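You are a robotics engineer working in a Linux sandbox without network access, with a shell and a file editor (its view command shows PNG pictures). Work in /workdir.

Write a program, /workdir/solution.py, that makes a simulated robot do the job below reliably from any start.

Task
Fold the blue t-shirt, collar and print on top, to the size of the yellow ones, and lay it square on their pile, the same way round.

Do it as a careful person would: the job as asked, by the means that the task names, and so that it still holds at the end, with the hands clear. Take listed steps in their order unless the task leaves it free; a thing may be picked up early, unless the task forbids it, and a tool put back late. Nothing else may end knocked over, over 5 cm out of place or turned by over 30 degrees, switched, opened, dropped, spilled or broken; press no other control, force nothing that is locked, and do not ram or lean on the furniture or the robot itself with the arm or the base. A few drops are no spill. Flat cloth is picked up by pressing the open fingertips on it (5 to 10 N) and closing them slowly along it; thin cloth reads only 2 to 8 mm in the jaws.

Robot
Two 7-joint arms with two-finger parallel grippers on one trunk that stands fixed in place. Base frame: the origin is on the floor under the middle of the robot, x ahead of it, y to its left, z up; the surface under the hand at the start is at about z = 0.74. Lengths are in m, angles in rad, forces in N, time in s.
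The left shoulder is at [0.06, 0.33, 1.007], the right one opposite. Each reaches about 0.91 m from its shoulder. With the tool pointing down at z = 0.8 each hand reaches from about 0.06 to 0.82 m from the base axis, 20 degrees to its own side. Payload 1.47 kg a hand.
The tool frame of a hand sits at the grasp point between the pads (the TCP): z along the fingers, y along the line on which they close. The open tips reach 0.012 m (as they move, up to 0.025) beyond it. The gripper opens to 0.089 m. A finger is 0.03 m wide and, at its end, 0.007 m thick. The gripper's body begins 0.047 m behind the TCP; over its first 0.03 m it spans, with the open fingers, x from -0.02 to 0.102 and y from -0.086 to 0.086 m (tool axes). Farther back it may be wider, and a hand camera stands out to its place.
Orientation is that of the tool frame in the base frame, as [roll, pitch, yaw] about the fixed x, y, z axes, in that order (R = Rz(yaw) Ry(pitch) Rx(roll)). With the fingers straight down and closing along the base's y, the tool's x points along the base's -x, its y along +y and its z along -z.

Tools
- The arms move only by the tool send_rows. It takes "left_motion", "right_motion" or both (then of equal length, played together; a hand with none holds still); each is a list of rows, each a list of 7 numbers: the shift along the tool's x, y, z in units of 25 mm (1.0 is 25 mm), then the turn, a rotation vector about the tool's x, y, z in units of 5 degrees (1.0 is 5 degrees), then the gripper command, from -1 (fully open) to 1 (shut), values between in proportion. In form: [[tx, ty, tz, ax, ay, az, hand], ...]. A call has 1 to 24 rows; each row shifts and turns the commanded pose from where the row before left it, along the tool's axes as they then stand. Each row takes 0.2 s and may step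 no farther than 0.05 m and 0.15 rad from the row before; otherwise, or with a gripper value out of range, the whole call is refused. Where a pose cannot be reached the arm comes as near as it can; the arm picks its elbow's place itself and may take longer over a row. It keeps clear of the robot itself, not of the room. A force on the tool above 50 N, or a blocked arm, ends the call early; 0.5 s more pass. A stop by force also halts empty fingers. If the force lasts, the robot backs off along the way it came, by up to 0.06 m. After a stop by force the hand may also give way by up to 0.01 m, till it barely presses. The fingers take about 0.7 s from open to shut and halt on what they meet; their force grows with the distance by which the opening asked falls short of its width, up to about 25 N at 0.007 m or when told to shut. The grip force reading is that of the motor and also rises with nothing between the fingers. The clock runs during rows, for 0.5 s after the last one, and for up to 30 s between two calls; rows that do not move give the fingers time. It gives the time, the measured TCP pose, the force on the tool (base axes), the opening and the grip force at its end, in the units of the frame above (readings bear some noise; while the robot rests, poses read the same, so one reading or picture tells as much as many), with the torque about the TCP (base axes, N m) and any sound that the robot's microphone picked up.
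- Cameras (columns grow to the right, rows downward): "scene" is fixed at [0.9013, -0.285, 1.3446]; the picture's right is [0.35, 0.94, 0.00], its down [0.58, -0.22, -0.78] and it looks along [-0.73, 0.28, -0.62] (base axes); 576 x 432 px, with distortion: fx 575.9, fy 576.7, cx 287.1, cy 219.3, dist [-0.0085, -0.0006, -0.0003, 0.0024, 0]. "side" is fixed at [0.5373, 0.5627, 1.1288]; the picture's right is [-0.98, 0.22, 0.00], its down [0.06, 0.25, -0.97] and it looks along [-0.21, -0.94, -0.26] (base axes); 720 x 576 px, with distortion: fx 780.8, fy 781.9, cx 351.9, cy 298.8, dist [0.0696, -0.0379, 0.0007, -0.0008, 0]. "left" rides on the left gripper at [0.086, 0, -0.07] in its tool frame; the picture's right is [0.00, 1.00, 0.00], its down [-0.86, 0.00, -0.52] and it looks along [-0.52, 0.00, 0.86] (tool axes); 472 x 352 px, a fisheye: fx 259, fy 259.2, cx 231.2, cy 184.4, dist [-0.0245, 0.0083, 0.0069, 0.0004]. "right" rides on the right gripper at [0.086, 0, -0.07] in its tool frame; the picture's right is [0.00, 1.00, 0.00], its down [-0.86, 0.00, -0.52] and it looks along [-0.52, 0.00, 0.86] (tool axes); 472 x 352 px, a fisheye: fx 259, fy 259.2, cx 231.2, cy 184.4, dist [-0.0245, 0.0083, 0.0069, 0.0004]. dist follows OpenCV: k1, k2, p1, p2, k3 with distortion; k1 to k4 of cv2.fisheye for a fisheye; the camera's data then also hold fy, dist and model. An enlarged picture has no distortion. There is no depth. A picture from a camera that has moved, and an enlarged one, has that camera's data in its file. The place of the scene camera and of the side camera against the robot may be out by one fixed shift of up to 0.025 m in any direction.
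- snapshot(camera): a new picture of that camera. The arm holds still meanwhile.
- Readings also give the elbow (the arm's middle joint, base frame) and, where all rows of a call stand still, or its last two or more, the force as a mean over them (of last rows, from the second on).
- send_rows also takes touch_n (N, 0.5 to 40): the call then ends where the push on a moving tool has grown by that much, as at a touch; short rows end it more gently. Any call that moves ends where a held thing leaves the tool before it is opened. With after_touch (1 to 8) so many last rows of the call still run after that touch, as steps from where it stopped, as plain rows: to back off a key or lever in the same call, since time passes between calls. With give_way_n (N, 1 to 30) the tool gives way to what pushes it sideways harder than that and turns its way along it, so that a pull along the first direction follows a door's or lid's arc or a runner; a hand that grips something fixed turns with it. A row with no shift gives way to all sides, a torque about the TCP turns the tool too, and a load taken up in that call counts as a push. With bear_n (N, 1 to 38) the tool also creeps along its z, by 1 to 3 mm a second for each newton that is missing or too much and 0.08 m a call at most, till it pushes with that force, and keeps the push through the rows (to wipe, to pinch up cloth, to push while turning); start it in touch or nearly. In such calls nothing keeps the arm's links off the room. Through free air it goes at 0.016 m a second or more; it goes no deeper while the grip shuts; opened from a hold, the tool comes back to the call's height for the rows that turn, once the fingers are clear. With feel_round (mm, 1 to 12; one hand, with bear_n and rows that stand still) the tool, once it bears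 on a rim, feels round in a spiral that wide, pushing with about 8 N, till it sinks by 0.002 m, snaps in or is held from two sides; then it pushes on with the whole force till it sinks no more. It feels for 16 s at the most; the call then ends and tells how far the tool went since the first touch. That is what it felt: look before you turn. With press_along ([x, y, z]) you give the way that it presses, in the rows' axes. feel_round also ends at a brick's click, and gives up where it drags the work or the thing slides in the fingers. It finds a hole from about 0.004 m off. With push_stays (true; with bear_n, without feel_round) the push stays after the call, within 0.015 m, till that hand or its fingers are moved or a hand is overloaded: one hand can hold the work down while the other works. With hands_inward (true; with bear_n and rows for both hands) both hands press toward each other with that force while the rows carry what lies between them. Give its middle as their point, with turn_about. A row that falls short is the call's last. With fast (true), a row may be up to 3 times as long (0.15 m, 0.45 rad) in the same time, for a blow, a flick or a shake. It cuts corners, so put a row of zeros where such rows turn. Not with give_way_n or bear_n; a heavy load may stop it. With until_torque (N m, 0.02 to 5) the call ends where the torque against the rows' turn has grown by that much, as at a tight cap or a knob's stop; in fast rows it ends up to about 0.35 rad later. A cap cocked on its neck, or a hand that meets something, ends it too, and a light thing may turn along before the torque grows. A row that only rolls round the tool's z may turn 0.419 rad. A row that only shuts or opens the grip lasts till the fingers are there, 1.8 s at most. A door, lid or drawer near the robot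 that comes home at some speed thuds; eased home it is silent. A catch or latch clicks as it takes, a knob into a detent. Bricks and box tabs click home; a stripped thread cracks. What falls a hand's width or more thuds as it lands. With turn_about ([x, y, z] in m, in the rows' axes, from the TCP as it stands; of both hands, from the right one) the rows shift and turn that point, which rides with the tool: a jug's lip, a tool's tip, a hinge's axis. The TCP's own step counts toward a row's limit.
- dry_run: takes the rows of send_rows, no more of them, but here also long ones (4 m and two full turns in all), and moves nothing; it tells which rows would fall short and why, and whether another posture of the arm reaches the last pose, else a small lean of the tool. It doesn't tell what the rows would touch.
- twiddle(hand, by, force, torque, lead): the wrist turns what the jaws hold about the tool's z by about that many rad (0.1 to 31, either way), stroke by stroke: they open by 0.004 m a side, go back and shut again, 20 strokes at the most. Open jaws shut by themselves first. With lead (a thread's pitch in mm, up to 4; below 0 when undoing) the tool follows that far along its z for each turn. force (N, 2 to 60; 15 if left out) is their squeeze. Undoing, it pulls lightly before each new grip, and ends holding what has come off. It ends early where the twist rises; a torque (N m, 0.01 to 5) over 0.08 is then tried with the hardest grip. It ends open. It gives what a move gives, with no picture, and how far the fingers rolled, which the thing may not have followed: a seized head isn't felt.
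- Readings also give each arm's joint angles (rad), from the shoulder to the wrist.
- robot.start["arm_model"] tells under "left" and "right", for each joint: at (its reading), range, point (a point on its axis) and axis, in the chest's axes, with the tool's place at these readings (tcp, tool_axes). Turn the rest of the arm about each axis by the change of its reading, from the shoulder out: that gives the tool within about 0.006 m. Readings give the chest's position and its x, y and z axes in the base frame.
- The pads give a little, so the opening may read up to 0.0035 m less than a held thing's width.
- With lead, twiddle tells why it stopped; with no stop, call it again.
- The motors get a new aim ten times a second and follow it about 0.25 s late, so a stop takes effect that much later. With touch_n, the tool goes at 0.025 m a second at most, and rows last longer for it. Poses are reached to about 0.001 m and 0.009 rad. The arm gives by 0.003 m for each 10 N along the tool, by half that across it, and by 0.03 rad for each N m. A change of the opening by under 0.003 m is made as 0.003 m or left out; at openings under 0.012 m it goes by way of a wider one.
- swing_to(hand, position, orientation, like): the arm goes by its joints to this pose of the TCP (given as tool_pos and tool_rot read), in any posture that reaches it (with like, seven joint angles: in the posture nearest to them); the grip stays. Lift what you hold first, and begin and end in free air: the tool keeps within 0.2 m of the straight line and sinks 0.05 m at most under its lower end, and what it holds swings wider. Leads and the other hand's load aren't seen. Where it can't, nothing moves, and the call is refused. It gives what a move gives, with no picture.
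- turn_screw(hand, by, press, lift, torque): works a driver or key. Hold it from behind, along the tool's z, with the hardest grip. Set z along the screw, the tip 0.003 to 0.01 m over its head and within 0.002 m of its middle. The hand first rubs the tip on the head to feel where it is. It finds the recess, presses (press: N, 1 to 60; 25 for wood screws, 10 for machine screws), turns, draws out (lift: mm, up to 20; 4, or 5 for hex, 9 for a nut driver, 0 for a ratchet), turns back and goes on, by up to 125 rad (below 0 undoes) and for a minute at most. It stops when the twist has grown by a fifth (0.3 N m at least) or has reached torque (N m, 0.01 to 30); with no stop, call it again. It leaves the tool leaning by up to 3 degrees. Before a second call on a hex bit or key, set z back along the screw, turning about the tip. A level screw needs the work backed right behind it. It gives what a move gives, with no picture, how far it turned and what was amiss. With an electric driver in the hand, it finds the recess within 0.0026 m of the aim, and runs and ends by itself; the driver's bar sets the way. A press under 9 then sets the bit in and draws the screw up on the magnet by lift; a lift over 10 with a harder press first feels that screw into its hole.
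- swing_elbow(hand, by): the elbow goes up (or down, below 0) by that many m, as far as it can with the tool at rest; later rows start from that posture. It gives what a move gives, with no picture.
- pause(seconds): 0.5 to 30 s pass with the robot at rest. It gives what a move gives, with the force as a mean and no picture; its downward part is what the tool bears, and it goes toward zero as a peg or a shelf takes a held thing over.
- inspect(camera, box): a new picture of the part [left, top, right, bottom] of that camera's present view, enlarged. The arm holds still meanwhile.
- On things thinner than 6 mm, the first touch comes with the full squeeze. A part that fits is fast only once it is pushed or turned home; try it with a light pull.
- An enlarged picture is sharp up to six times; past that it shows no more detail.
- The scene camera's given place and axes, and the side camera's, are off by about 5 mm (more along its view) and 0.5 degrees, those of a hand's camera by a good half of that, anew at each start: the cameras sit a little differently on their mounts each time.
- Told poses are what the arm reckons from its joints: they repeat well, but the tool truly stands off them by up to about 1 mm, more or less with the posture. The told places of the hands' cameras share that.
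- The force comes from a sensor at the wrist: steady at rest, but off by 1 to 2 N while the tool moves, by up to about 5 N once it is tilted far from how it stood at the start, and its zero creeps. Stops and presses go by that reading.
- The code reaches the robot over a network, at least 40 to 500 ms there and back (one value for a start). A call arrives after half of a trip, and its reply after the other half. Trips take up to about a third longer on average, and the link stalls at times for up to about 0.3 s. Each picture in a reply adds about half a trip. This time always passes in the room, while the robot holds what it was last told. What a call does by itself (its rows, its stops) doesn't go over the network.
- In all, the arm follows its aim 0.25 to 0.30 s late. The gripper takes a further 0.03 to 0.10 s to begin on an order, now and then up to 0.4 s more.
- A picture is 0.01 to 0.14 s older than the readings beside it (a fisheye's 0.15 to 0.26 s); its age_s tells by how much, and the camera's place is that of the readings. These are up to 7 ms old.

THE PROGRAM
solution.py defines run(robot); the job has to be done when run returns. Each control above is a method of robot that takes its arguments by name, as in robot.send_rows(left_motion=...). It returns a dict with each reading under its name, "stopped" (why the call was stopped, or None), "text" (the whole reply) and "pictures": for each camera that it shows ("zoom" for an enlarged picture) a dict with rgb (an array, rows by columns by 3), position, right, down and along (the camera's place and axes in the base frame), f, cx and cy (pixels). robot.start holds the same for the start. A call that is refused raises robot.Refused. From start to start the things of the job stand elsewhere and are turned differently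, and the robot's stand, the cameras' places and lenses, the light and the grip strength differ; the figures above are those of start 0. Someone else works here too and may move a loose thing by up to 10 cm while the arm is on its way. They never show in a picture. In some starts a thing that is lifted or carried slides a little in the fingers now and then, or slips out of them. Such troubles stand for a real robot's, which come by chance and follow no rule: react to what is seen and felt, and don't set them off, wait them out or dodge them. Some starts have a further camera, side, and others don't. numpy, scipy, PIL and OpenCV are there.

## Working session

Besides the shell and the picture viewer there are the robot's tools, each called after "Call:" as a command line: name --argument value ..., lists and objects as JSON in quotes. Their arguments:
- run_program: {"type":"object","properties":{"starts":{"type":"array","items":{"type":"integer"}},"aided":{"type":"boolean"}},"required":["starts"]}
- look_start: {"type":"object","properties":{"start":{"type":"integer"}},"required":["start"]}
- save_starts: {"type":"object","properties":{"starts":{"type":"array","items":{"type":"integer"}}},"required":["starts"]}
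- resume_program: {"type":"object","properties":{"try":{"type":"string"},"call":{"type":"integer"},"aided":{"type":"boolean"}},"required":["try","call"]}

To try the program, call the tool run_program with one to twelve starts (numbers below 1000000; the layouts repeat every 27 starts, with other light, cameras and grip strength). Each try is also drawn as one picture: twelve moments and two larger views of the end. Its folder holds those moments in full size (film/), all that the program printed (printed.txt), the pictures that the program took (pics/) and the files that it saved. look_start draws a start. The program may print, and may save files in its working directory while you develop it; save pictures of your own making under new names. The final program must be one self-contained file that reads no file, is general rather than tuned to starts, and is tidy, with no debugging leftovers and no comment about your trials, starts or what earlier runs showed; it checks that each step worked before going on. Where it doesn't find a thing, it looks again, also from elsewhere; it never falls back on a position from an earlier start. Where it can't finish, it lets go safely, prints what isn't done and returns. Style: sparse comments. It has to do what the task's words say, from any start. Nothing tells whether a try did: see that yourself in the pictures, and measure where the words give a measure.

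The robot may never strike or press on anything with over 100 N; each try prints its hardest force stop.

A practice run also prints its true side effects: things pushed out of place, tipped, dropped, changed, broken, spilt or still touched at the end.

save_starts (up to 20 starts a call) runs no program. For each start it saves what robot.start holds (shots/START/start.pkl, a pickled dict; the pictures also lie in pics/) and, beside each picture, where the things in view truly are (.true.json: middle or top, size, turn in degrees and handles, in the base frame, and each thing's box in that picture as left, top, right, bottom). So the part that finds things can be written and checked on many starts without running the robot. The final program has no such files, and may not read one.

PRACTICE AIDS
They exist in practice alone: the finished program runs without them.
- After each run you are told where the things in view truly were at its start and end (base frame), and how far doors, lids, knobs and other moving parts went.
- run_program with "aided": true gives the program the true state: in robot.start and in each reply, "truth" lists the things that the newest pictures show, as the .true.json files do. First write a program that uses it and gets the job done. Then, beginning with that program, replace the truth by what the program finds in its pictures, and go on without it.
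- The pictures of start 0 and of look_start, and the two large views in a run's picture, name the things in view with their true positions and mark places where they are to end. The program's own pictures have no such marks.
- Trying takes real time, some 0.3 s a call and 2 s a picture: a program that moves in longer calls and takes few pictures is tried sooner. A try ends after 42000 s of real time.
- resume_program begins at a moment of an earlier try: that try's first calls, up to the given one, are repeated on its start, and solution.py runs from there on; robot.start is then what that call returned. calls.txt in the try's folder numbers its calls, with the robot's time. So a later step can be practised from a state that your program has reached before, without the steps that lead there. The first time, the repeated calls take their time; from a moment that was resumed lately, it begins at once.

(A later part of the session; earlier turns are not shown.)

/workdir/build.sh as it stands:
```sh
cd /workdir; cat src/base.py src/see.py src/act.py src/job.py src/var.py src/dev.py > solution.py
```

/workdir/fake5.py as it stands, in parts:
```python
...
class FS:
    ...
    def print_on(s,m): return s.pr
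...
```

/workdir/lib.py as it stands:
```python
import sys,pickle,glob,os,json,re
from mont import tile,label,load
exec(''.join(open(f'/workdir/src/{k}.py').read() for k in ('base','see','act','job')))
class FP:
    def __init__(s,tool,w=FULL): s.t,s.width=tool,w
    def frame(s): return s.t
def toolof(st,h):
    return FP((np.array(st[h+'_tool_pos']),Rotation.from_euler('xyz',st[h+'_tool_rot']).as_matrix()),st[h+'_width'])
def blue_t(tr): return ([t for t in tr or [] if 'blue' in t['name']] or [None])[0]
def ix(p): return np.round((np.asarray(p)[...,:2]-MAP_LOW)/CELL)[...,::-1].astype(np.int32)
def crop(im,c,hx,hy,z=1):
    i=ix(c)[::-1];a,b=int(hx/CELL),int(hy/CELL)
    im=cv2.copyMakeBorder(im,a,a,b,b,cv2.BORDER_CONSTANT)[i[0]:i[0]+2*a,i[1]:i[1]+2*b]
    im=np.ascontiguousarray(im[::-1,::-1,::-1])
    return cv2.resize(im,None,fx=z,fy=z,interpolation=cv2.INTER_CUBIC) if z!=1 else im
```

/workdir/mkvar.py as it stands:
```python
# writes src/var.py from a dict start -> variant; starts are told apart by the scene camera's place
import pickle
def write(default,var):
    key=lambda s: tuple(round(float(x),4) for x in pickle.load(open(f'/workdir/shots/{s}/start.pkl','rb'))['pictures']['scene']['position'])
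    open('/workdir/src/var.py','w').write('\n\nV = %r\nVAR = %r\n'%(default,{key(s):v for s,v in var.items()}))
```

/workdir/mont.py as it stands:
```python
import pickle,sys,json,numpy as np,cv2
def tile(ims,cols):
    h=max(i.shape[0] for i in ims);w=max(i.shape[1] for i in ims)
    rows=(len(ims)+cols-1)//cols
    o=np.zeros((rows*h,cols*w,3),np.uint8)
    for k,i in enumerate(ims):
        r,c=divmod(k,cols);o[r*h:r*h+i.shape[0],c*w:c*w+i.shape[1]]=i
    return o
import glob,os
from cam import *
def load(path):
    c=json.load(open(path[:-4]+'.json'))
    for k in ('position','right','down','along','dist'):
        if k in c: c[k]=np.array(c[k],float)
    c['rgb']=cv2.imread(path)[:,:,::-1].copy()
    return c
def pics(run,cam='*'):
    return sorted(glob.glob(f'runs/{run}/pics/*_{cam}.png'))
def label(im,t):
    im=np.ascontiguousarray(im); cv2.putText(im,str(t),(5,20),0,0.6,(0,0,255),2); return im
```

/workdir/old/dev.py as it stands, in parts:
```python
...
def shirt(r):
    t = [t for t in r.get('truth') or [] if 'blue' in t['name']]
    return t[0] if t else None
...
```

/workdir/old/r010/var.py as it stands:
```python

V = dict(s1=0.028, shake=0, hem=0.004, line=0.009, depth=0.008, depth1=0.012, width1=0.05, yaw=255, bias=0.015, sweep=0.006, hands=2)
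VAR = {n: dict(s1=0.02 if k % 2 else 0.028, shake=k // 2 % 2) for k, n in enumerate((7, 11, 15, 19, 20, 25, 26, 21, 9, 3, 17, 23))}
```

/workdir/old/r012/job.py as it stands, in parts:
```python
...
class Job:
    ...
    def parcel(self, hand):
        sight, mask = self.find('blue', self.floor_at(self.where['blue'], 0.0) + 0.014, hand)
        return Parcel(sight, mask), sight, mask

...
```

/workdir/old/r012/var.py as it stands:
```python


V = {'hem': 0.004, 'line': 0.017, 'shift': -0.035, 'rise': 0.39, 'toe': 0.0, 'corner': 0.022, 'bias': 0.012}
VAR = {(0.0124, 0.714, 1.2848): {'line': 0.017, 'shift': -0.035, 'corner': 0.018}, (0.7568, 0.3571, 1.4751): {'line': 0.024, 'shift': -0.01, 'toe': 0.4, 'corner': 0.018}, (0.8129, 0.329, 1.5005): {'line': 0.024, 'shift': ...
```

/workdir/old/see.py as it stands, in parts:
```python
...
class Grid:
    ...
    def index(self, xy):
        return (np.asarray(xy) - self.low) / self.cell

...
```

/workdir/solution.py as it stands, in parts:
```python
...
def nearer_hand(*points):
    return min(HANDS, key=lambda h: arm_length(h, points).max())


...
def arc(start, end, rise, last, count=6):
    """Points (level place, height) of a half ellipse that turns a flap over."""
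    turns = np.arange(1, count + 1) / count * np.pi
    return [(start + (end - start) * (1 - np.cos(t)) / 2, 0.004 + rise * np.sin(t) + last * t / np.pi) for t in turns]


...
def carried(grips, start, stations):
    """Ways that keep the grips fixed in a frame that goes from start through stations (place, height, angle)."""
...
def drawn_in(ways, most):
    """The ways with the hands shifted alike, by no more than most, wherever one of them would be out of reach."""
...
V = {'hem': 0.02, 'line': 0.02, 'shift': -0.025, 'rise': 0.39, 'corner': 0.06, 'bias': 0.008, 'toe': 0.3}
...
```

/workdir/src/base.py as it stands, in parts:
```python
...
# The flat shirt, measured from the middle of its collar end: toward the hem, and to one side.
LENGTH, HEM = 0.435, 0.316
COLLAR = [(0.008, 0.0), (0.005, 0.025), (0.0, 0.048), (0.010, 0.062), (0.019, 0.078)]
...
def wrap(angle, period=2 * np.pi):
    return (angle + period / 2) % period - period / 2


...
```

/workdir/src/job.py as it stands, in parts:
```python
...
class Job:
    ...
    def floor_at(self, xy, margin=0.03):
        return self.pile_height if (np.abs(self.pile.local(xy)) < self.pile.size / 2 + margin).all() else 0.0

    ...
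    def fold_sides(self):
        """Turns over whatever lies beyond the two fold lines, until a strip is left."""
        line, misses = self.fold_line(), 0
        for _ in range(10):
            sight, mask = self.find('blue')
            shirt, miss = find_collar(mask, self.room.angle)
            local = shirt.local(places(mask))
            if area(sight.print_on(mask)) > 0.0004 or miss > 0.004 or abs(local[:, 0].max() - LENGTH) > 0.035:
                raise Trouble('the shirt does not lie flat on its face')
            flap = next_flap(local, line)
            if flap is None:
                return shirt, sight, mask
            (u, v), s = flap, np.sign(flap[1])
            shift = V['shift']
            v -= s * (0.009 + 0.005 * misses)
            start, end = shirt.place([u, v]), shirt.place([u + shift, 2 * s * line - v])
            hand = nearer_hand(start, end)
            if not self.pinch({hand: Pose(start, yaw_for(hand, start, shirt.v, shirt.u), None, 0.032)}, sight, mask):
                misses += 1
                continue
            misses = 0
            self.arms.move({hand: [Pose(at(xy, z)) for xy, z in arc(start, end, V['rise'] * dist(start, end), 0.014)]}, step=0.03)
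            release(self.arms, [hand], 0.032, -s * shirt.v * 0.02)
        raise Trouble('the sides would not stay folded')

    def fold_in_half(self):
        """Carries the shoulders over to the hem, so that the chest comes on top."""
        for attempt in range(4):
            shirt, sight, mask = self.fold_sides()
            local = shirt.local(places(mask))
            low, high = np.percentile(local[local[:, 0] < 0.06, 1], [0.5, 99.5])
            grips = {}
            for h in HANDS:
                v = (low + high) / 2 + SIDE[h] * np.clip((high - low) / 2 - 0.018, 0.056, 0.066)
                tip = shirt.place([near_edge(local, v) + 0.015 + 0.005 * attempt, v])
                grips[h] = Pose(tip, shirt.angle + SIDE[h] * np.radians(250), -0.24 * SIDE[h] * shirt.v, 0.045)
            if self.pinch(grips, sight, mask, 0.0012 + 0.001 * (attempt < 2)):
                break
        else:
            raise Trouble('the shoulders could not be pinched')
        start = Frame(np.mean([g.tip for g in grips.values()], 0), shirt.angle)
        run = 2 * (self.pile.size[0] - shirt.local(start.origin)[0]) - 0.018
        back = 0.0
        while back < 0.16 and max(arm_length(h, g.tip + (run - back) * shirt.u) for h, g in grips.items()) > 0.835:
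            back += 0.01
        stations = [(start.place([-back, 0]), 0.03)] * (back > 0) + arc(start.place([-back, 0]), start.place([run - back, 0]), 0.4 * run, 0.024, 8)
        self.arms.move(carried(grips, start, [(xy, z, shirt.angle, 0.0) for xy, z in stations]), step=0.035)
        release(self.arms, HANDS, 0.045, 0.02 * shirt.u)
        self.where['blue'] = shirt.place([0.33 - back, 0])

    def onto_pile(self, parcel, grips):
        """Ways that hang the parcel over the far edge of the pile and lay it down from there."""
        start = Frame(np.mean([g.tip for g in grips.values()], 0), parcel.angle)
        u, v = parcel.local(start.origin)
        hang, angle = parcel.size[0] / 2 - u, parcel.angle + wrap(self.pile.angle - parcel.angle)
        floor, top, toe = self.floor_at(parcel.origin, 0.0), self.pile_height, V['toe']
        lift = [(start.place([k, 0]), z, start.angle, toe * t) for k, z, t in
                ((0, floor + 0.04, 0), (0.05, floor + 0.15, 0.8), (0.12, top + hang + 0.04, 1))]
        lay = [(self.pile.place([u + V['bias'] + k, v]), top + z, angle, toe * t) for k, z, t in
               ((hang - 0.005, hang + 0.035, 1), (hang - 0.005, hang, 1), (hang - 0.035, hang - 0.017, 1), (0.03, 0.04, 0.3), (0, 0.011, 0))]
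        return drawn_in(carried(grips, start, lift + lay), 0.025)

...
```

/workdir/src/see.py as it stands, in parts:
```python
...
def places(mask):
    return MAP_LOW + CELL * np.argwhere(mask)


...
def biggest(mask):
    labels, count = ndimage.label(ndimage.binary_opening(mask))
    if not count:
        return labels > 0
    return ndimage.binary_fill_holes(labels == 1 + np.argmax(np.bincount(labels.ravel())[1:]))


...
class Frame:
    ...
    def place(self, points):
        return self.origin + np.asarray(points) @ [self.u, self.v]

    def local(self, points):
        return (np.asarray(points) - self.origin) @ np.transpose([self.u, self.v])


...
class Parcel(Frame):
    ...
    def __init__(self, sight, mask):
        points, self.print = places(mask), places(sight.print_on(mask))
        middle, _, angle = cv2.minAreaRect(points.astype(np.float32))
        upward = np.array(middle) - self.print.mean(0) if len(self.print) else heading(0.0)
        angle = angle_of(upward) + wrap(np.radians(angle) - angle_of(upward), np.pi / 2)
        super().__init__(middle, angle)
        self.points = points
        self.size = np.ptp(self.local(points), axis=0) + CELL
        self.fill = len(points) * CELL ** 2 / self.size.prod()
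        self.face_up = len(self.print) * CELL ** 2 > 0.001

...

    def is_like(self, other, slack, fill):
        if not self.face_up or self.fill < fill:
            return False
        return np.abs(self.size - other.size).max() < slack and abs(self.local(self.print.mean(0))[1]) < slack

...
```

View /workdir/v/a.png

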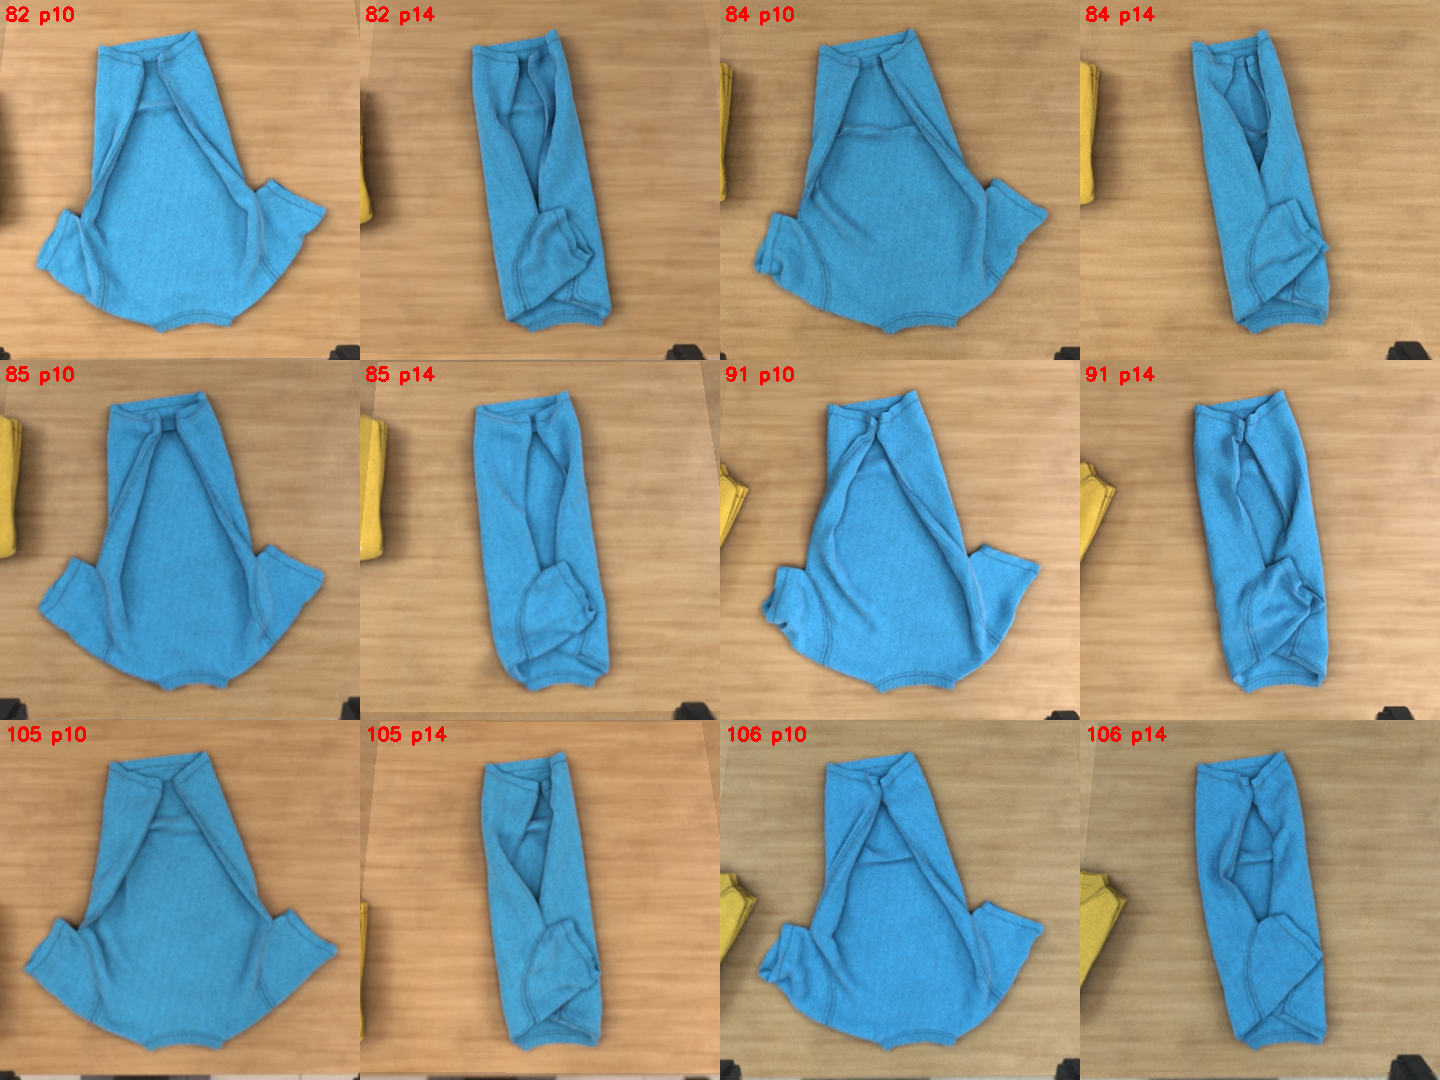

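```bash
cd /workdir && cp solution.py old/sol_015.py && python - <<'EOF'
import re
p='src/job.py';s=open(p).read()
old=s[s.index("            (u, v), s = flap, np.sign(flap[1])\n"):s.index("            hand = nearer_hand(start, end)\n")]
new='''            (u, v), s = flap, np.sign(flap[1])
            drawn_out = np.interp(abs(v), [0.16, 0.195], [0.15, 0.22])
            start = shirt.place([u, v - s * (0.009 + 0.005 * misses)])
            end = shirt.place([np.clip(V['uend'], u - 0.05, u) if u < 0.25 else u, s * (2 * line - drawn_out)])
'''
s=s.replace(old,new)
s=s.replace("arc(start.place([-back, 0]), start.place([run - back, 0]), 0.4 * run, 0.024, 8)","arc(start.place([-back, 0]), start.place([run - back, V['aim']]), 0.4 * run, 0.024, 8)")
old=s[s.index("        hang, angle = parcel.size[0] / 2 - u"):s.index("        return drawn_in(carried(grips, start, lift + lay), 0.025)")]
new='''        hang, angle = parcel.collar_end() - u, parcel.angle + wrap(self.pile.angle - parcel.angle)
        middle = (parcel.collar_end() - parcel.size[0] / 2) / 2 - V['bias']
        floor, top, toe = self.floor_at(parcel.origin, 0.0), self.pile_height, V['toe']
        lift = [(start.place([k, 0]), z, start.angle, toe * t) for k, z, t in
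                ((0, floor + 0.04, 0), (0.05, floor + 0.15, 0.8), (0.12, top + hang + 0.04, 1))]
        lay = [(self.pile.place([u - middle + k, v]), top + z, angle, toe * t) for k, z, t in
               ((hang + 0.015, hang + 0.035, 1), (hang + 0.012, hang, 1), (hang - 0.03, hang - 0.02, 1), (0.03, 0.04, 0.3), (0, 0.011, 0))]
'''
s=s.replace(old,new)
open(p,'w').write(s)
p='src/see.py';s=open(p).read()
s=s.replace('''        points, self.print = places(mask), places(sight.print_on(mask))
''','''        white = sight.print_on(mask)
        points, self.print, self.motif = places(mask), places(white), places(biggest(white))
''')
s=s.replace('''    def is_like(self, other, slack, fill):''','''    def collar_end(self):
        """How far the collar reaches from the middle once it lies uncurled."""
        uncurled = self.local(self.motif.mean(0))[0] + MOTIF if len(self.motif) else 0.0
        return np.clip(uncurled, self.size[0] / 2, self.size[0] / 2 + 0.015)

    def is_like(self, other, slack, fill):''')
open(p,'w').write(s)
p='src/base.py';s=open(p).read()
s=s.replace("LENGTH, HEM = 0.435, 0.316","LENGTH, HEM, MOTIF = 0.435, 0.316, 0.139")
open(p,'w').write(s)
EOF
python - <<'EOF'
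import sys; sys.path.insert(0,'/workdir')
import mkvar
mkvar.write(dict(hem=.025,line=.0135,uend=.103,rise=.39,corner=.06,bias=.01,toe=.25,aim=-.006),{})
EOF
sh build.sh; time python fake5.py 2>&1 | cut -c1-250
```

```text
0 room 0.60 -0.21   0 e0.084 p0.040 l0.0r0.0/25 room 0.70 -0.15   5 e0.063 p0.040 l0.0r0.0/116 r0.0 r0.0 l0.2r0.2/69 l0.2r0.2/47 
1 room 0.64 -0.11   0 e0.072 p0.050 l0.0r0.0/24 room 0.76 -0.06   5 e0.071 p0.029 l0.0r0.0/116 r0.0 r0.0 l0.2r0.2/69 l0.2r0.2/47 {'over r lean': 1.0}
2 room 0.64 -0.06   0 e0.168 p0.042 l0.0r0.0/58 room 0.66 -0.02   0 e0.068 p0.049 l0.0r0.0/116 r0.0 l0.0 l0.2r0.2/69 l0.2r0.2/47 
3 room 0.55 -0.26   0 e0.080 p0.049 l0.0r0.0/25 room 0.66 -0.20   5 e0.069 p0.043 l0.0r0.0/109 r0.0 r0.0 l0.2r0.2/69 l0.2r0.2/47 
4 room 0.56 -0.22   0 e0.076 p0.049 l0.0r0.0/21 room 0.68 -0.16   5 e0.075 p0.037 l0.0r0.0/116 r0.0 r0.0 l0.2r0.2/69 l0.2r0.2/47 
5 room 0.60 -0.05   0 e0.082 p0.045 l0.0r0.0/58 room 0.71 -0.06   0 e0.072 p0.050 l0.0r0.0/116 r0.0 r0.0 l0.2r0.2/69 l0.2r0.2/47 
6 room 0.60 -0.16   0 e0.134 p0.045 l0.0r0.0/59 room 0.66 -0.10   5 e0.073 p0.046 l0.0r0.0/116 r0.0 r0.0 l0.2r0.2/69 l0.2r0.2/47 
7 room 0.75 -0.33  10 e0.059 p0.035 l0.1r0.0/31 room 0.81 -0.20  25 e0.047 p0.019 l0.0r0.0/104 r0.0 r0.0 l0.2r0.2/62 l0.3r0.2/61 
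8 room 0.64 -0.06   0 e0.172 p0.045 l0.0r0.0/25 room 0.66 -0.04   5 e0.071 p0.027 l0.0r0.0/116 r0.0 r0.0 l0.2r0.2/69 l0.2r0.2/47 {'over r lean': 0.8}
9 room 0.64 -0.11   0 e0.074 p0.045 l0.0r0.0/59 room 0.75 -0.04   0 e0.064 p0.042 l0.0r0.0/116 r0.0 l0.0 l0.2r0.2/69 l0.2r0.2/47 {'over r lean': 0.8}
10 room 0.59 -0.21   0 e0.068 p0.051 l0.0r0.0/25 room 0.71 -0.11   5 e0.067 p0.041 l0.0r0.0/116 r0.0 r0.0 l0.2r0.2/69 l0.2r0.2/47 
11 room 0.55 -0.33   0 e0.080 p0.050 l0.0r0.0/24 room 0.66 -0.25  15 e0.075 p0.042 l0.0r0.0/103 r0.0 r0.0 l0.2r0.2/69 l0.2r0.2/47 
12 room 0.59 -0.20   0 e0.070 p0.046 l0.0r0.0/58 room 0.71 -0.14   5 e0.069 p0.042 l0.0r0.0/116 r0.0 r0.0 l0.2r0.2/69 l0.2r0.2/47 
13 room 0.59 -0.20   0 e0.078 p0.045 l0.0r0.0/25 room 0.70 -0.15  10 e0.068 p0.043 l0.0r0.0/116 r0.0 r0.0 l0.2r0.2/70 l0.2r0.2/47 
14 room 0.64 -0.11   0 e0.076 p0.050 l0.0r0.0/25 room 0.75 -0.11   5 e0.065 p0.044 l0.0r0.0/116 r0.0 r0.0 l0.2r0.2/69 l0.2r0.2/47 
15 room 0.59 -0.38   0 e0.070 p0.048 l0.0r0.0/25 room 0.73 -0.29  20 e0.102 p0.037 l0.0r0.0/101 r0.0 r0.0 l0.2r0.2/51 l0.4r0.2/65 {'_hem l lean': 1.0, '_hem l span': 0.65, 'ides l lean': 1.0}
16 room 0.60 -0.19   0 e0.084 p0.044 l0.0r0.0/24 room 0.71 -0.14   5 e0.073 p0.028 l0.0r0.0/116 r0.0 r0.0 l0.2r0.2/69 l0.2r0.2/47 
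17 room 0.60 -0.18   0 e0.140 p0.042 l0.0r0.0/59 room 0.65 -0.15   5 e0.069 p0.049 l0.0r0.0/116 r0.0 r0.0 l0.2r0.2/69 l0.2r0.2/47 
18 room 0.55 -0.21   0 e0.078 p0.049 l0.0r0.0/25 room 0.66 -0.12   5 e0.067 p0.043 l0.0r0.0/116 r0.0 r0.0 l0.2r0.2/69 l0.2r0.2/47 
19 room 0.57 0.00   0 e0.084 p0.254 l0.0r0.0/60 room 0.67 0.01   0 e0.064 p0.224 l0.0r0.0/116 r0.0 l0.0 l0.2r0.2/69 l0.2r0.2/47 {'over r lean': 1.4}
20 room 0.69 0.00   0 e0.074 p0.053 l0.0r0.0/61 room 0.80 0.00   0 e0.064 p0.093 l0.0r0.0/116 r0.0 l0.0 l0.2r0.2/69 l0.2r0.2/47 {'over r lean': 1.4}
21 room 0.65 0.00   0 e0.132 p0.042 l0.0r0.0/25 room 0.71 0.00   0 e0.072 p0.085 l0.0r0.0/116 r0.0 l0.0 l0.2r0.2/69 l0.2r0.2/47 {'over r lean': 0.9}
22 room 0.63 -0.04   0 e0.112 p0.050 l0.0r0.0/25 room 0.71 -0.05   0 e0.072 p0.051 l0.0r0.0/116 r0.0 l0.0 l0.2r0.2/69 l0.2r0.2/47 {'over r lean': 0.9}
23 room 0.62 -0.10   0 e0.096 p0.047 l0.0r0.0/25 room 0.71 -0.10   5 e0.065 p0.043 l0.0r0.0/116 r0.0 r0.0 l0.2r0.2/69 l0.2r0.2/47 {'over r lean': 0.8}
24 room 0.64 -0.10   0 e0.072 p0.043 l0.0r0.0/60 room 0.76 -0.09   5 e0.071 p0.050 l0.0r0.0/116 r0.0 r0.0 l0.2r0.2/69 l0.2r0.2/47 
25 room 0.73 -0.17   0 e0.072 p0.049 l0.0r0.0/59 room 0.83 -0.07   5 e0.051 p0.033 l0.0r0.0/116 r0.0 r0.0 l0.2r0.2/69 l0.2r0.2/47 
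26 room 0.68 -0.23   0 e0.068 p0.050 l0.0r0.0/59 room 0.79 -0.12  10 e0.058 p0.039 l0.0r0.0/116 r0.0 r0.0 l0.2r0.2/70 l0.2r0.2/47 
real	0m27.343s
user	0m26.752s
sys	0m0.849s
```

Call:
save_starts --starts '[108,110,112,115,117,119,120,123,125,128,129,134]'

```text
shots/108: start.pkl, pics/000_scene.true.json, pics/000_right.true.json, pics/000_left.true.json, pics/000_side.true.json
shots/110: start.pkl, pics/000_scene.true.json, pics/000_right.true.json, pics/000_left.true.json, pics/000_side.true.json
shots/112: start.pkl, pics/000_scene.true.json, pics/000_right.true.json, pics/000_left.true.json, pics/000_side.true.json
shots/115: start.pkl, pics/000_scene.true.json, pics/000_right.true.json, pics/000_left.true.json, pics/000_side.true.json
shots/117: start.pkl, pics/000_scene.true.json, pics/000_right.true.json, pics/000_left.true.json, pics/000_side.true.json
shots/119: start.pkl, pics/000_scene.true.json, pics/000_right.true.json, pics/000_left.true.json, pics/000_side.true.json
shots/120: start.pkl, pics/000_scene.true.json, pics/000_right.true.json, pics/000_left.true.json, pics/000_side.true.json
shots/123: start.pkl, pics/000_scene.true.json, pics/000_right.true.json, pics/000_left.true.json, pics/000_side.true.json
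shots/125: start.pkl, pics/000_scene.true.json, pics/000_right.true.json, pics/000_left.true.json, pics/000_side.true.json
shots/128: start.pkl, pics/000_scene.true.json, pics/000_right.true.json, pics/000_left.true.json, pics/000_side.true.json
shots/129: start.pkl, pics/000_scene.true.json, pics/000_right.true.json, pics/000_left.true.json, pics/000_side.true.json
shots/134: start.pkl, pics/000_scene.true.json, pics/000_right.true.json, pics/000_left.true.json, pics/000_side.true.json
```

```bash
cd /workdir && python - <<'EOF'
import sys; sys.path.insert(0,'/workdir')
import mkvar
S=[108, 110, 112, 115, 117, 119, 120, 123, 125, 128, 129, 134]
mkvar.write(dict(hem=.025,line=.0135,uend=.103,rise=.39,corner=.06,bias=.01,toe=.25,aim=-.006),{s:dict(toe=(.18,.28)[i%2]) for i,s in enumerate(S)})
EOF
sh build.sh
```

```text
(no output)
```

Call:
run_program --starts '[108,110,112,115,117,119,120,123,125,128,129,134]' --aided true

```text
start 108: the program ran to its end; ended at 244 s after 114 calls; force stops 0; side effects: none; picture: runs/017_start108/film.png
truly, at the start (base frame, m): blue t-shirt middle [0.548, -0.095, 0.772], its own corners (two of the hem, then the upper outer ends) [[0.469, -0.101, 0.741], [0.541, -0.092, 0.741], [0.598, -0.194, 0.741], [0.492, -0.019, 0.741]], the middle of its top edge [0.632, -0.117, 0.745], 20% lying open; folded yellow t-shirt middle [0.468, 0.174, 0.771], turned -106.0 degrees; folded yellow t-shirt middle [0.477, 0.175, 0.75], turned -109.0 degrees
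truly, at the end (base frame, m): blue t-shirt middle [0.459, 0.184, 0.796], its own corners (two of the hem, then the upper outer ends) [[0.501, 0.164, 0.788], [0.485, 0.153, 0.787], [0.52, 0.204, 0.807], [0.512, 0.146, 0.786]], the middle of its top edge [0.569, 0.133, 0.783], 28% lying open

start 110: the program ran to its end; ended at 280 s after 121 calls; force stops 0; side effects: none; picture: runs/017_start110/film.png
truly, at the start (base frame, m): blue t-shirt middle [0.501, 0.045, 0.772], its own corners (two of the hem, then the upper outer ends) [[0.422, 0.044, 0.741], [0.495, 0.049, 0.741], [0.546, -0.055, 0.741], [0.45, 0.125, 0.741]], the middle of its top edge [0.584, 0.019, 0.745], 21% lying open; folded yellow t-shirt middle [0.508, 0.323, 0.771], turned -104.0 degrees; folded yellow t-shirt middle [0.517, 0.323, 0.75], turned -106.0 degrees
truly, at the end (base frame, m): blue t-shirt middle [0.497, 0.327, 0.797], its own corners (two of the hem, then the upper outer ends) [[0.569, 0.342, 0.784], [0.542, 0.302, 0.789], [0.553, 0.37, 0.807], [0.531, 0.283, 0.798]], the middle of its top edge [0.61, 0.302, 0.784], 26% lying open

start 112: the program ran to its end; ended at 245 s after 120 calls; force stops 0; side effects: none; picture: runs/017_start112/film.png
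truly, at the start (base frame, m): blue t-shirt middle [0.515, -0.133, 0.772], its own corners (two of the hem, then the upper outer ends) [[0.444, -0.169, 0.741], [0.507, -0.132, 0.741], [0.6, -0.204, 0.741], [0.434, -0.085, 0.741]], the middle of its top edge [0.601, -0.12, 0.745], 21% lying open; folded yellow t-shirt middle [0.558, 0.152, 0.771], turned -88.0 degrees; folded yellow t-shirt middle [0.568, 0.156, 0.75], turned -91.0 degrees
truly, at the end (base frame, m): blue t-shirt middle [0.546, 0.153, 0.797], its own corners (two of the hem, then the upper outer ends) [[0.611, 0.187, 0.788], [0.6, 0.155, 0.787], [0.593, 0.2, 0.81], [0.58, 0.155, 0.792]], the middle of its top edge [0.657, 0.151, 0.783], 25% lying open

start 115: the program ran to its end; ended at 290 s after 119 calls; force stops 0; side effects: none; picture: runs/017_start115/film.png
truly, at the start (base frame, m): blue t-shirt middle [0.678, -0.233, 0.772], its own corners (two of the hem, then the upper outer ends) [[0.601, -0.252, 0.741], [0.671, -0.231, 0.741], [0.745, -0.321, 0.741], [0.61, -0.168, 0.741]], the middle of its top edge [0.765, -0.24, 0.745], 20% lying open; folded yellow t-shirt middle [0.61, 0.046, 0.771], turned -106.0 degrees; folded yellow t-shirt middle [0.62, 0.047, 0.75], turned -108.0 degrees
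truly, at the end (base frame, m): blue t-shirt middle [0.603, 0.056, 0.794], its own corners (two of the hem, then the upper outer ends) [[0.656, 0.035, 0.783], [0.633, 0.003, 0.786], [0.683, 0.046, 0.788], [0.667, 0.025, 0.782]], the middle of its top edge [0.729, 0.025, 0.783], 31% lying open

start 117: the program ran to its end; ended at 234 s after 118 calls; force stops 0; side effects: none; picture: runs/017_start117/film.png
truly, at the start (base frame, m): blue t-shirt middle [0.617, -0.005, 0.772], its own corners (two of the hem, then the upper outer ends) [[0.541, 0.018, 0.741], [0.612, 0.0, 0.741], [0.629, -0.115, 0.741], [0.593, 0.086, 0.741]], the middle of its top edge [0.688, -0.056, 0.745], 20% lying open; folded yellow t-shirt middle [0.639, 0.275, 0.771], turned -107.0 degrees; folded yellow t-shirt middle [0.648, 0.276, 0.75], turned -110.0 degrees
truly, at the end (base frame, m): blue t-shirt middle [0.626, 0.284, 0.795], its own corners (two of the hem, then the upper outer ends) [[0.678, 0.267, 0.788], [0.662, 0.251, 0.787], [0.695, 0.298, 0.798], [0.68, 0.248, 0.789]], the middle of its top edge [0.747, 0.239, 0.783], 30% lying open

start 119: the program ran to its end; ended at 247 s after 114 calls; force stops 0; side effects: none; picture: runs/017_start119/film.png
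truly, at the start (base frame, m): blue t-shirt middle [0.492, -0.186, 0.772], its own corners (two of the hem, then the upper outer ends) [[0.414, -0.178, 0.741], [0.486, -0.182, 0.741], [0.525, -0.292, 0.741], [0.45, -0.102, 0.741]], the middle of its top edge [0.572, -0.222, 0.745], 20% lying open; folded yellow t-shirt middle [0.371, 0.033, 0.771], turned -89.0 degrees; folded yellow t-shirt middle [0.381, 0.037, 0.75], turned -91.0 degrees
truly, at the end (base frame, m): blue t-shirt middle [0.358, 0.041, 0.796], its own corners (two of the hem, then the upper outer ends) [[0.414, 0.064, 0.794], [0.405, 0.03, 0.786], [0.404, 0.079, 0.809], [0.412, -0.005, 0.799]], the middle of its top edge [0.481, 0.039, 0.783], 27% lying open

start 120: the program ran to its end; ended at 244 s after 118 calls; force stops 0; side effects: none; picture: runs/017_start120/film.png
truly, at the start (base frame, m): blue t-shirt middle [0.527, -0.113, 0.772], its own corners (two of the hem, then the upper outer ends) [[0.45, -0.094, 0.741], [0.521, -0.107, 0.741], [0.545, -0.222, 0.741], [0.497, -0.023, 0.741]], the middle of its top edge [0.6, -0.159, 0.745], 21% lying open; folded yellow t-shirt middle [0.453, 0.194, 0.771], turned -111.0 degrees; folded yellow t-shirt middle [0.463, 0.197, 0.75], turned -113.0 degrees
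truly, at the end (base frame, m): blue t-shirt middle [0.444, 0.201, 0.797], its own corners (two of the hem, then the upper outer ends) [[0.497, 0.197, 0.785], [0.474, 0.178, 0.787], [0.501, 0.219, 0.807], [0.482, 0.149, 0.792]], the middle of its top edge [0.554, 0.158, 0.783], 27% lying open

start 123: the program ran to its end; ended at 271 s after 112 calls; force stops 0; side effects: none; picture: runs/017_start123/film.png
truly, at the start (base frame, m): blue t-shirt middle [0.542, -0.26, 0.772], its own corners (two of the hem, then the upper outer ends) [[0.464, -0.242, 0.741], [0.536, -0.255, 0.741], [0.561, -0.368, 0.741], [0.51, -0.171, 0.741]], the middle of its top edge [0.616, -0.305, 0.745], 21% lying open; folded yellow t-shirt middle [0.423, -0.033, 0.771], turned -79.0 degrees; folded yellow t-shirt middle [0.434, -0.021, 0.75], turned -81.0 degrees
truly, at the end (base frame, m): blue t-shirt middle [0.413, -0.028, 0.795], its own corners (two of the hem, then the upper outer ends) [[0.461, -0.032, 0.796], [0.455, -0.052, 0.788], [0.455, 0.032, 0.803], [0.484, -0.04, 0.786]], the middle of its top edge [0.535, -0.013, 0.783], 28% lying open

start 125: the program ran to its end; ended at 253 s after 122 calls; force stops 0; side effects: none; picture: runs/017_start125/film.png
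truly, at the start (base frame, m): blue t-shirt middle [0.538, -0.051, 0.772], its own corners (two of the hem, then the upper outer ends) [[0.462, -0.028, 0.741], [0.533, -0.045, 0.741], [0.551, -0.161, 0.741], [0.513, 0.04, 0.741]], the middle of its top edge [0.609, -0.101, 0.745], 20% lying open; folded yellow t-shirt middle [0.518, 0.192, 0.771], turned -69.0 degrees; folded yellow t-shirt middle [0.527, 0.201, 0.75], turned -72.0 degrees
truly, at the end (base frame, m): blue t-shirt middle [0.507, 0.188, 0.794], its own corners (two of the hem, then the upper outer ends) [[0.539, 0.26, 0.791], [0.558, 0.195, 0.79], [0.554, 0.233, 0.794], [0.579, 0.171, 0.791]], the middle of its top edge [0.626, 0.229, 0.783], 31% lying open

start 128: the program ran to its end; ended at 251 s after 119 calls; force stops 0; side effects: none; picture: runs/017_start128/film.png
truly, at the start (base frame, m): blue t-shirt middle [0.644, 0.163, 0.772], its own corners (two of the hem, then the upper outer ends) [[0.566, 0.177, 0.741], [0.638, 0.168, 0.741], [0.669, 0.055, 0.741], [0.609, 0.25, 0.741]], the middle of its top edge [0.72, 0.121, 0.745], 21% lying open; folded yellow t-shirt middle [0.631, 0.395, 0.771], turned -100.0 degrees; folded yellow t-shirt middle [0.641, 0.392, 0.75], turned -102.0 degrees
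truly, at the end (base frame, m): blue t-shirt middle [0.626, 0.4, 0.798], its own corners (two of the hem, then the upper outer ends) [[0.683, 0.39, 0.791], [0.676, 0.375, 0.792], [0.697, 0.421, 0.801], [0.664, 0.35, 0.8]], the middle of its top edge [0.74, 0.367, 0.783], 27% lying open

start 129: the program ran to its end; ended at 253 s after 122 calls; force stops 0; side effects: none; picture: runs/017_start129/film.png
truly, at the start (base frame, m): blue t-shirt middle [0.528, 0.14, 0.772], its own corners (two of the hem, then the upper outer ends) [[0.452, 0.117, 0.741], [0.52, 0.142, 0.741], [0.599, 0.055, 0.741], [0.457, 0.202, 0.741]], the middle of its top edge [0.615, 0.137, 0.745], 21% lying open; folded yellow t-shirt middle [0.56, 0.383, 0.771], turned -101.0 degrees; folded yellow t-shirt middle [0.57, 0.381, 0.75], turned -103.0 degrees
truly, at the end (base frame, m): blue t-shirt middle [0.553, 0.392, 0.796], its own corners (two of the hem, then the upper outer ends) [[0.604, 0.408, 0.787], [0.614, 0.386, 0.788], [0.587, 0.428, 0.808], [0.578, 0.334, 0.797]], the middle of its top edge [0.668, 0.373, 0.783], 24% lying open

start 134: the program ran to its end; ended at 299 s after 149 calls; force stops 0; side effects: none; picture: runs/017_start134/film.png
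truly, at the start (base frame, m): blue t-shirt middle [0.654, -0.04, 0.772], its own corners (two of the hem, then the upper outer ends) [[0.579, -0.015, 0.741], [0.649, -0.034, 0.741], [0.664, -0.15, 0.741], [0.631, 0.052, 0.741]], the middle of its top edge [0.724, -0.092, 0.745], 21% lying open; folded yellow t-shirt middle [0.644, 0.185, 0.771], turned -118.0 degrees; folded yellow t-shirt middle [0.653, 0.189, 0.75], turned -120.0 degrees
truly, at the end (base frame, m): blue t-shirt middle [0.641, 0.204, 0.795], its own corners (two of the hem, then the upper outer ends) [[0.676, 0.191, 0.789], [0.657, 0.175, 0.787], [0.716, 0.219, 0.793], [0.705, 0.161, 0.782]], the middle of its top edge [0.756, 0.146, 0.782], 29% lying open
```

```bash
cd /workdir && python ms.py 017; python pv.py 017 all stack_blue -1 0.18 0.18 4; grep -h -E "CHECK|Trouble|PINCH.*False" runs/017_*/log.txt | cut -c1-170
```

```text
   108( 0) strip 154 157 156 152 144 127 | parcel 242x185 f0.87 159 178 173 | final 234x197 f0.89 a -2 196 187 177 out far  5 near  1 left 12 right -4
   110( 2) strip 153 158 153 148 137 112 | parcel 229x173 f0.90 157 173 161 | final 227x184 f0.90 a  5 180 183 167 out far  1 near  0 left  0 right  1
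   112( 4) strip 149 155 152 150 142 129 | parcel 228x169 f0.91 162 168 162 | final 219x186 f0.89 a -2 182 182 158 out far -5 near -1 left  0 right  0
   115( 7) strip 154 157 157 156 148 140 | parcel 242x185 f0.85 157 183 173 | final 242x211 f0.84 a  3 209 196 172 out far  5 near  7 left 23 right  0
   117( 9) strip 158 168 163 160 149 138 | parcel 237x184 f0.91 169 181 183 | final 237x207 f0.88 a -1 205 198 186 out far  5 near  4 left 13 right  5
   119(11) strip 162 167 160 154 146 124 | parcel 234x179 f0.91 171 171 172 | final 234x188 f0.90 a  0 188 182 170 out far  4 near  1 left  5 right -5
   120(12) strip 165 170 163 160 156 142 | parcel 233x184 f0.89 173 178 171 | final 226x200 f0.87 a  0 200 189 164 out far -3 near  0 left 13 right -2
   123(15) strip 164 166 160 155 145 114 | parcel 237x180 f0.88 164 173 170 | final 231x194 f0.88 a  0 192 181 169 out far  6 near -3 left 12 right -7
   125(17) strip 158 164 166 162 154 138 | parcel 238x195 f0.85 162 182 183 | final 236x213 f0.89 a -1 203 206 194 out far  5 near  2 left 12 right 14
   128(20) strip 166 172 168 166 158 142 | parcel 231x189 f0.88 169 177 181 | final 224x191 f0.89 a -4 191 176 171 out far  1 near -3 left  0 right  6
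   129(21) strip 138 152 143 138 130 108 | parcel 223x157 f0.93 147 157 151 | final 220x169 f0.91 a  0 167 166 152 out far -2 near -6 left -2 right-16
   134(26) strip 150 162 157 154 147 128 | parcel 241x177 f0.84 160 168 172 | final 240x196 f0.88 a  2 194 188 175 out far  8 near  4 left 32 right-21
CHECK [0.243 0.186] [0.23 0.19] 0.87 True False
CHECK [0.232 0.195] [0.23 0.19] 0.89 True True
CHECK [0.23  0.176] [0.229 0.19 ] 0.90 True False
CHECK [0.223 0.181] [0.229 0.19 ] 0.90 True True
CHECK [0.228 0.17 ] [0.226 0.188] 0.92 True False
CHECK [0.218 0.182] [0.226 0.188] 0.89 True True
CHECK [0.243 0.186] [0.231 0.191] 0.86 True False
CHECK [0.243 0.212] [0.231 0.191] 0.84 True True
CHECK [0.238 0.186] [0.228 0.19 ] 0.91 True False
CHECK [0.234 0.204] [0.228 0.19 ] 0.88 True True
CHECK [0.235 0.18 ] [0.226 0.188] 0.91 True False
CHECK [0.23  0.188] [0.226 0.188] 0.90 True True
CHECK [0.233 0.185] [0.23 0.19] 0.90 True False
CHECK [0.225 0.199] [0.23 0.19] 0.87 True True
CHECK [0.238 0.181] [0.229 0.189] 0.89 True False
CHECK [0.23  0.193] [0.229 0.189] 0.88 True True
CHECK [0.236 0.198] [0.231 0.191] 0.86 True False
CHECK [0.233 0.211] [0.231 0.191] 0.89 True True
CHECK [0.234 0.19 ] [0.229 0.189] 0.88 True False
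CHECK [0.225 0.191] [0.229 0.189] 0.89 True True
CHECK [0.226 0.159] [0.227 0.189] 0.92 False False
CHECK [0.22  0.169] [0.227 0.189] 0.91 True True
PINCH lay_by_ends False {'l': ([0.632, 0.054], 279, [0.0, 0.0], 0.04), 'r': ([0.66, -0.134], -261, [0.0, 0.0], 0.04)} gap 0.053
PINCH lay_by_ends False {'l': ([0.631, 0.048], 280, [0.0, 0.0], 0.04), 'r': ([0.661, -0.13], -260, [0.0, 0.0], 0.04)} gap 0.046
PINCH lay_by_ends False {'l': ([0.634, 0.046], 279, [0.0, 0.0], 0.04), 'r': ([0.662, -0.126], -261, [0.0, 0.0], 0.04)} gap 0.039
CHECK [0.242 0.178] [0.227 0.188] 0.84 True False
CHECK [0.239 0.199] [0.227 0.188] 0.87 True True
```

View /workdir/v/a.png

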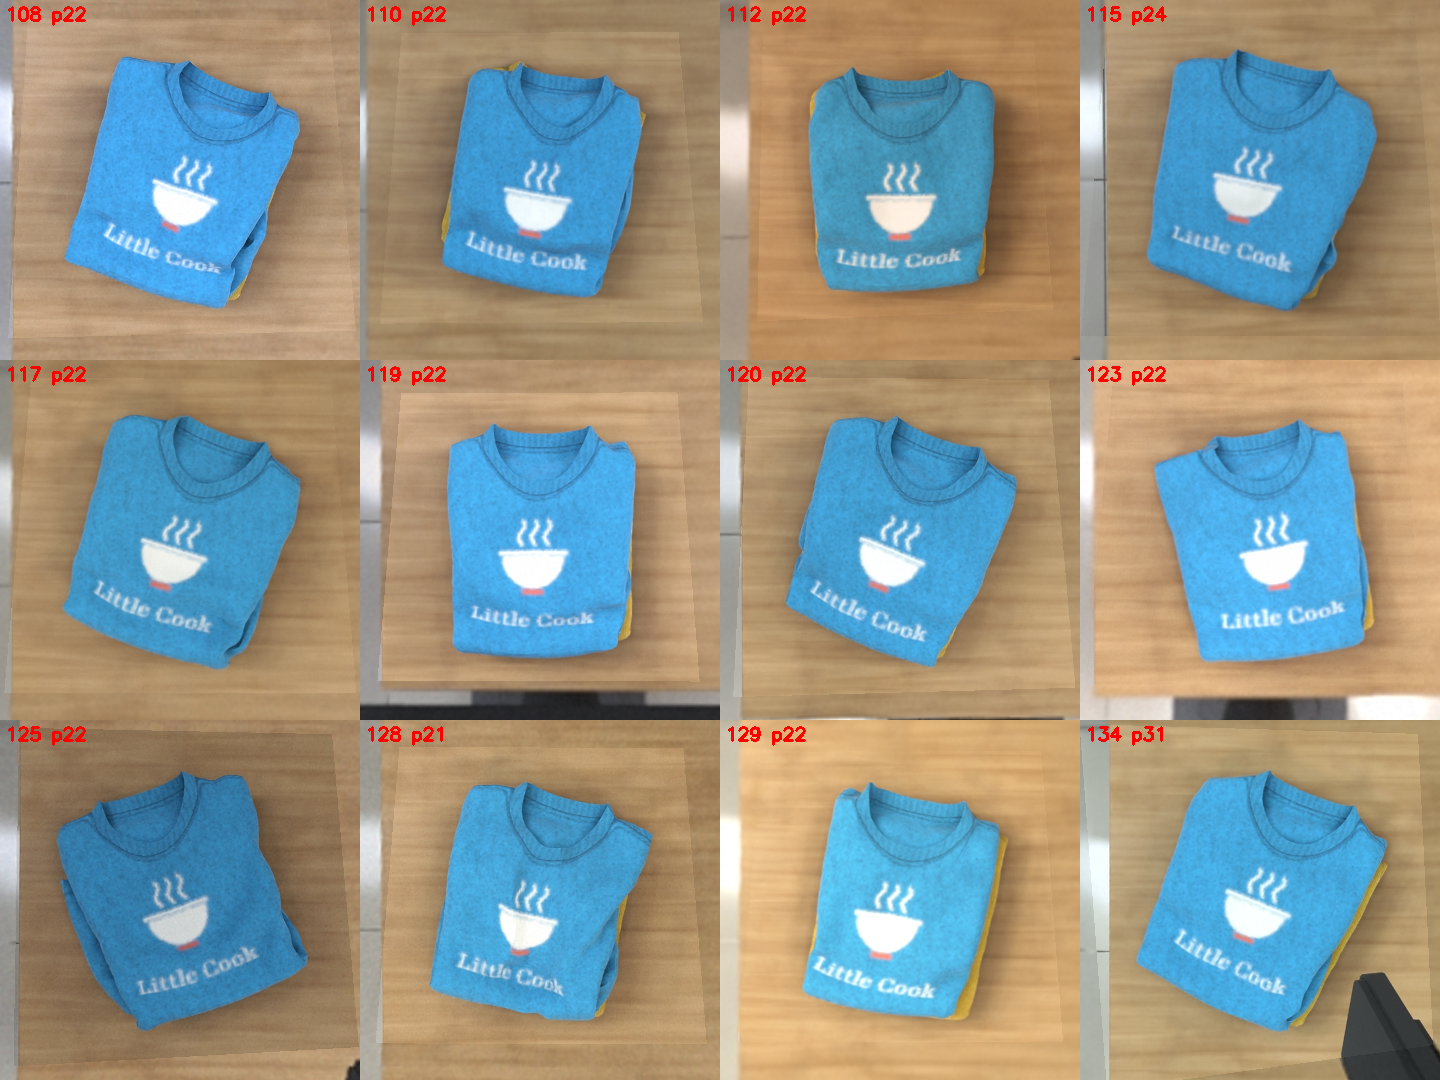

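```bash
cd /workdir && ls runs/017_start108 runs/017_start108/pics | head -80; cat ov.py; cat lib.py | head -40
```

```text
runs/017_start108:
calls.txt
film
film.png
log.txt
p01_survey_right.pkl
p02_survey_left.pkl
p03_measure_pile_yellow.pkl
p04_spread_blue.pkl
p05_lay_by_ends_left.pkl
p06_lay_by_ends_right.pkl
p07_spread_blue.pkl
p08_lay_by_hem_left.pkl
p09_lay_by_hem_right.pkl
p10_fold_sides_blue.pkl
p11_fold_sides_right.pkl
p12_fold_sides_blue.pkl
p13_fold_sides_right.pkl
p14_fold_sides_blue.pkl
p15_fold_in_half_left.pkl
p16_fold_in_half_right.pkl
p17_measure_pile_yellow.pkl
p18_stack_blue.pkl
p19_carry_over_left.pkl
p20_carry_over_right.pkl
p21_carry_over_left.pkl
p22_stack_blue.pkl
pics
printed.txt
solution.py

runs/017_start108/pics:
000_left.json
000_left.png
000_right.json
000_right.png
000_scene.json
000_scene.png
000_side.json
000_side.png
006_right.json
006_right.png
012_left.json
012_left.png
016_left.json
016_left.png
020_left.json
020_left.png
027_right.json
027_right.png
028_zoom.json
028_zoom.png
032_left.json
032_left.png
033_right.json
033_right.png
045_right.json
045_right.png
047_zoom.json
047_zoom.png
051_left.json
051_left.png
052_right.json
052_right.png
073_right.json
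073_right.png
074_zoom.json
074_zoom.png
078_right.json
078_right.png
087_right.json
087_right.png
090_right.json
090_right.png
091_zoom.json
091_zoom.png
095_right.json
095_right.png
103_right.json
103_right.png
# ov.py RUN starts : strip outline over the parcel picture, in the strip's frame
from pv import *
run=sys.argv[1];ims=[]
for s in starts_of(run,sys.argv[2]):
    f=files(run,s,'fold_sides_blue');g=files(run,s,'stack_blue')
    if not f or not g: continue
    d=rd(f[-1]);S=sight_of(d);m=biggest(S.blue())
    ang=np.radians(float([l for l in open(f'runs/{run}_start{s}/log.txt') if l.startswith('ROOM')][-1].split()[-1]))
    F,miss=find_collar(m,ang);C=Frame(F.place([0.22,0]),F.angle)
    e=rd(g[0]);res=0.001
    a=ortho(d,C,0.26,0.14,res=res);b=ortho(e,C,0.26,0.14,h=0.01,res=res)
    cs=cv2.findContours(m.astype(np.uint8),cv2.RETR_EXTERNAL,cv2.CHAIN_APPROX_NONE)[0][0][:,0,::-1]
    L=C.local(MAP_LOW+CELL*cs);px=np.c_[(0.14-L[:,1])/res,(0.26-L[:,0])/res].astype(np.int32)
    for im in (a,b):
        cv2.polylines(im,[px],True,(0,0,255),1);cv2.line(im,(140,0),(140,520),(0,255,255),1)
    hand=lambda d:'L' if d['tool'][1][1,0]*0+d['cam']['position'][1]-d['tool'][0][1]>0 else 'R'
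    ims.append(label(b,'%d %s%s'%(s,hand(d),hand(e))))
cv2.imwrite('v/a.png',tile(ims,6))
import sys,pickle,glob,os,json,re
from mont import tile,label,load
exec(''.join(open(f'/workdir/src/{k}.py').read() for k in ('base','see','act','job')))
class FP:
    def __init__(s,tool,w=FULL): s.t,s.width=tool,w
    def frame(s): return s.t
def toolof(st,h):
    return FP((np.array(st[h+'_tool_pos']),Rotation.from_euler('xyz',st[h+'_tool_rot']).as_matrix()),st[h+'_width'])
def blue_t(tr): return ([t for t in tr or [] if 'blue' in t['name']] or [None])[0]
def ix(p): return np.round((np.asarray(p)[...,:2]-MAP_LOW)/CELL)[...,::-1].astype(np.int32)
def crop(im,c,hx,hy,z=1):
    i=ix(c)[::-1];a,b=int(hx/CELL),int(hy/CELL)
    im=cv2.copyMakeBorder(im,a,a,b,b,cv2.BORDER_CONSTANT)[i[0]:i[0]+2*a,i[1]:i[1]+2*b]
    im=np.ascontiguousarray(im[::-1,::-1,::-1])
    return cv2.resize(im,None,fx=z,fy=z,interpolation=cv2.INTER_CUBIC) if z!=1 else im
```

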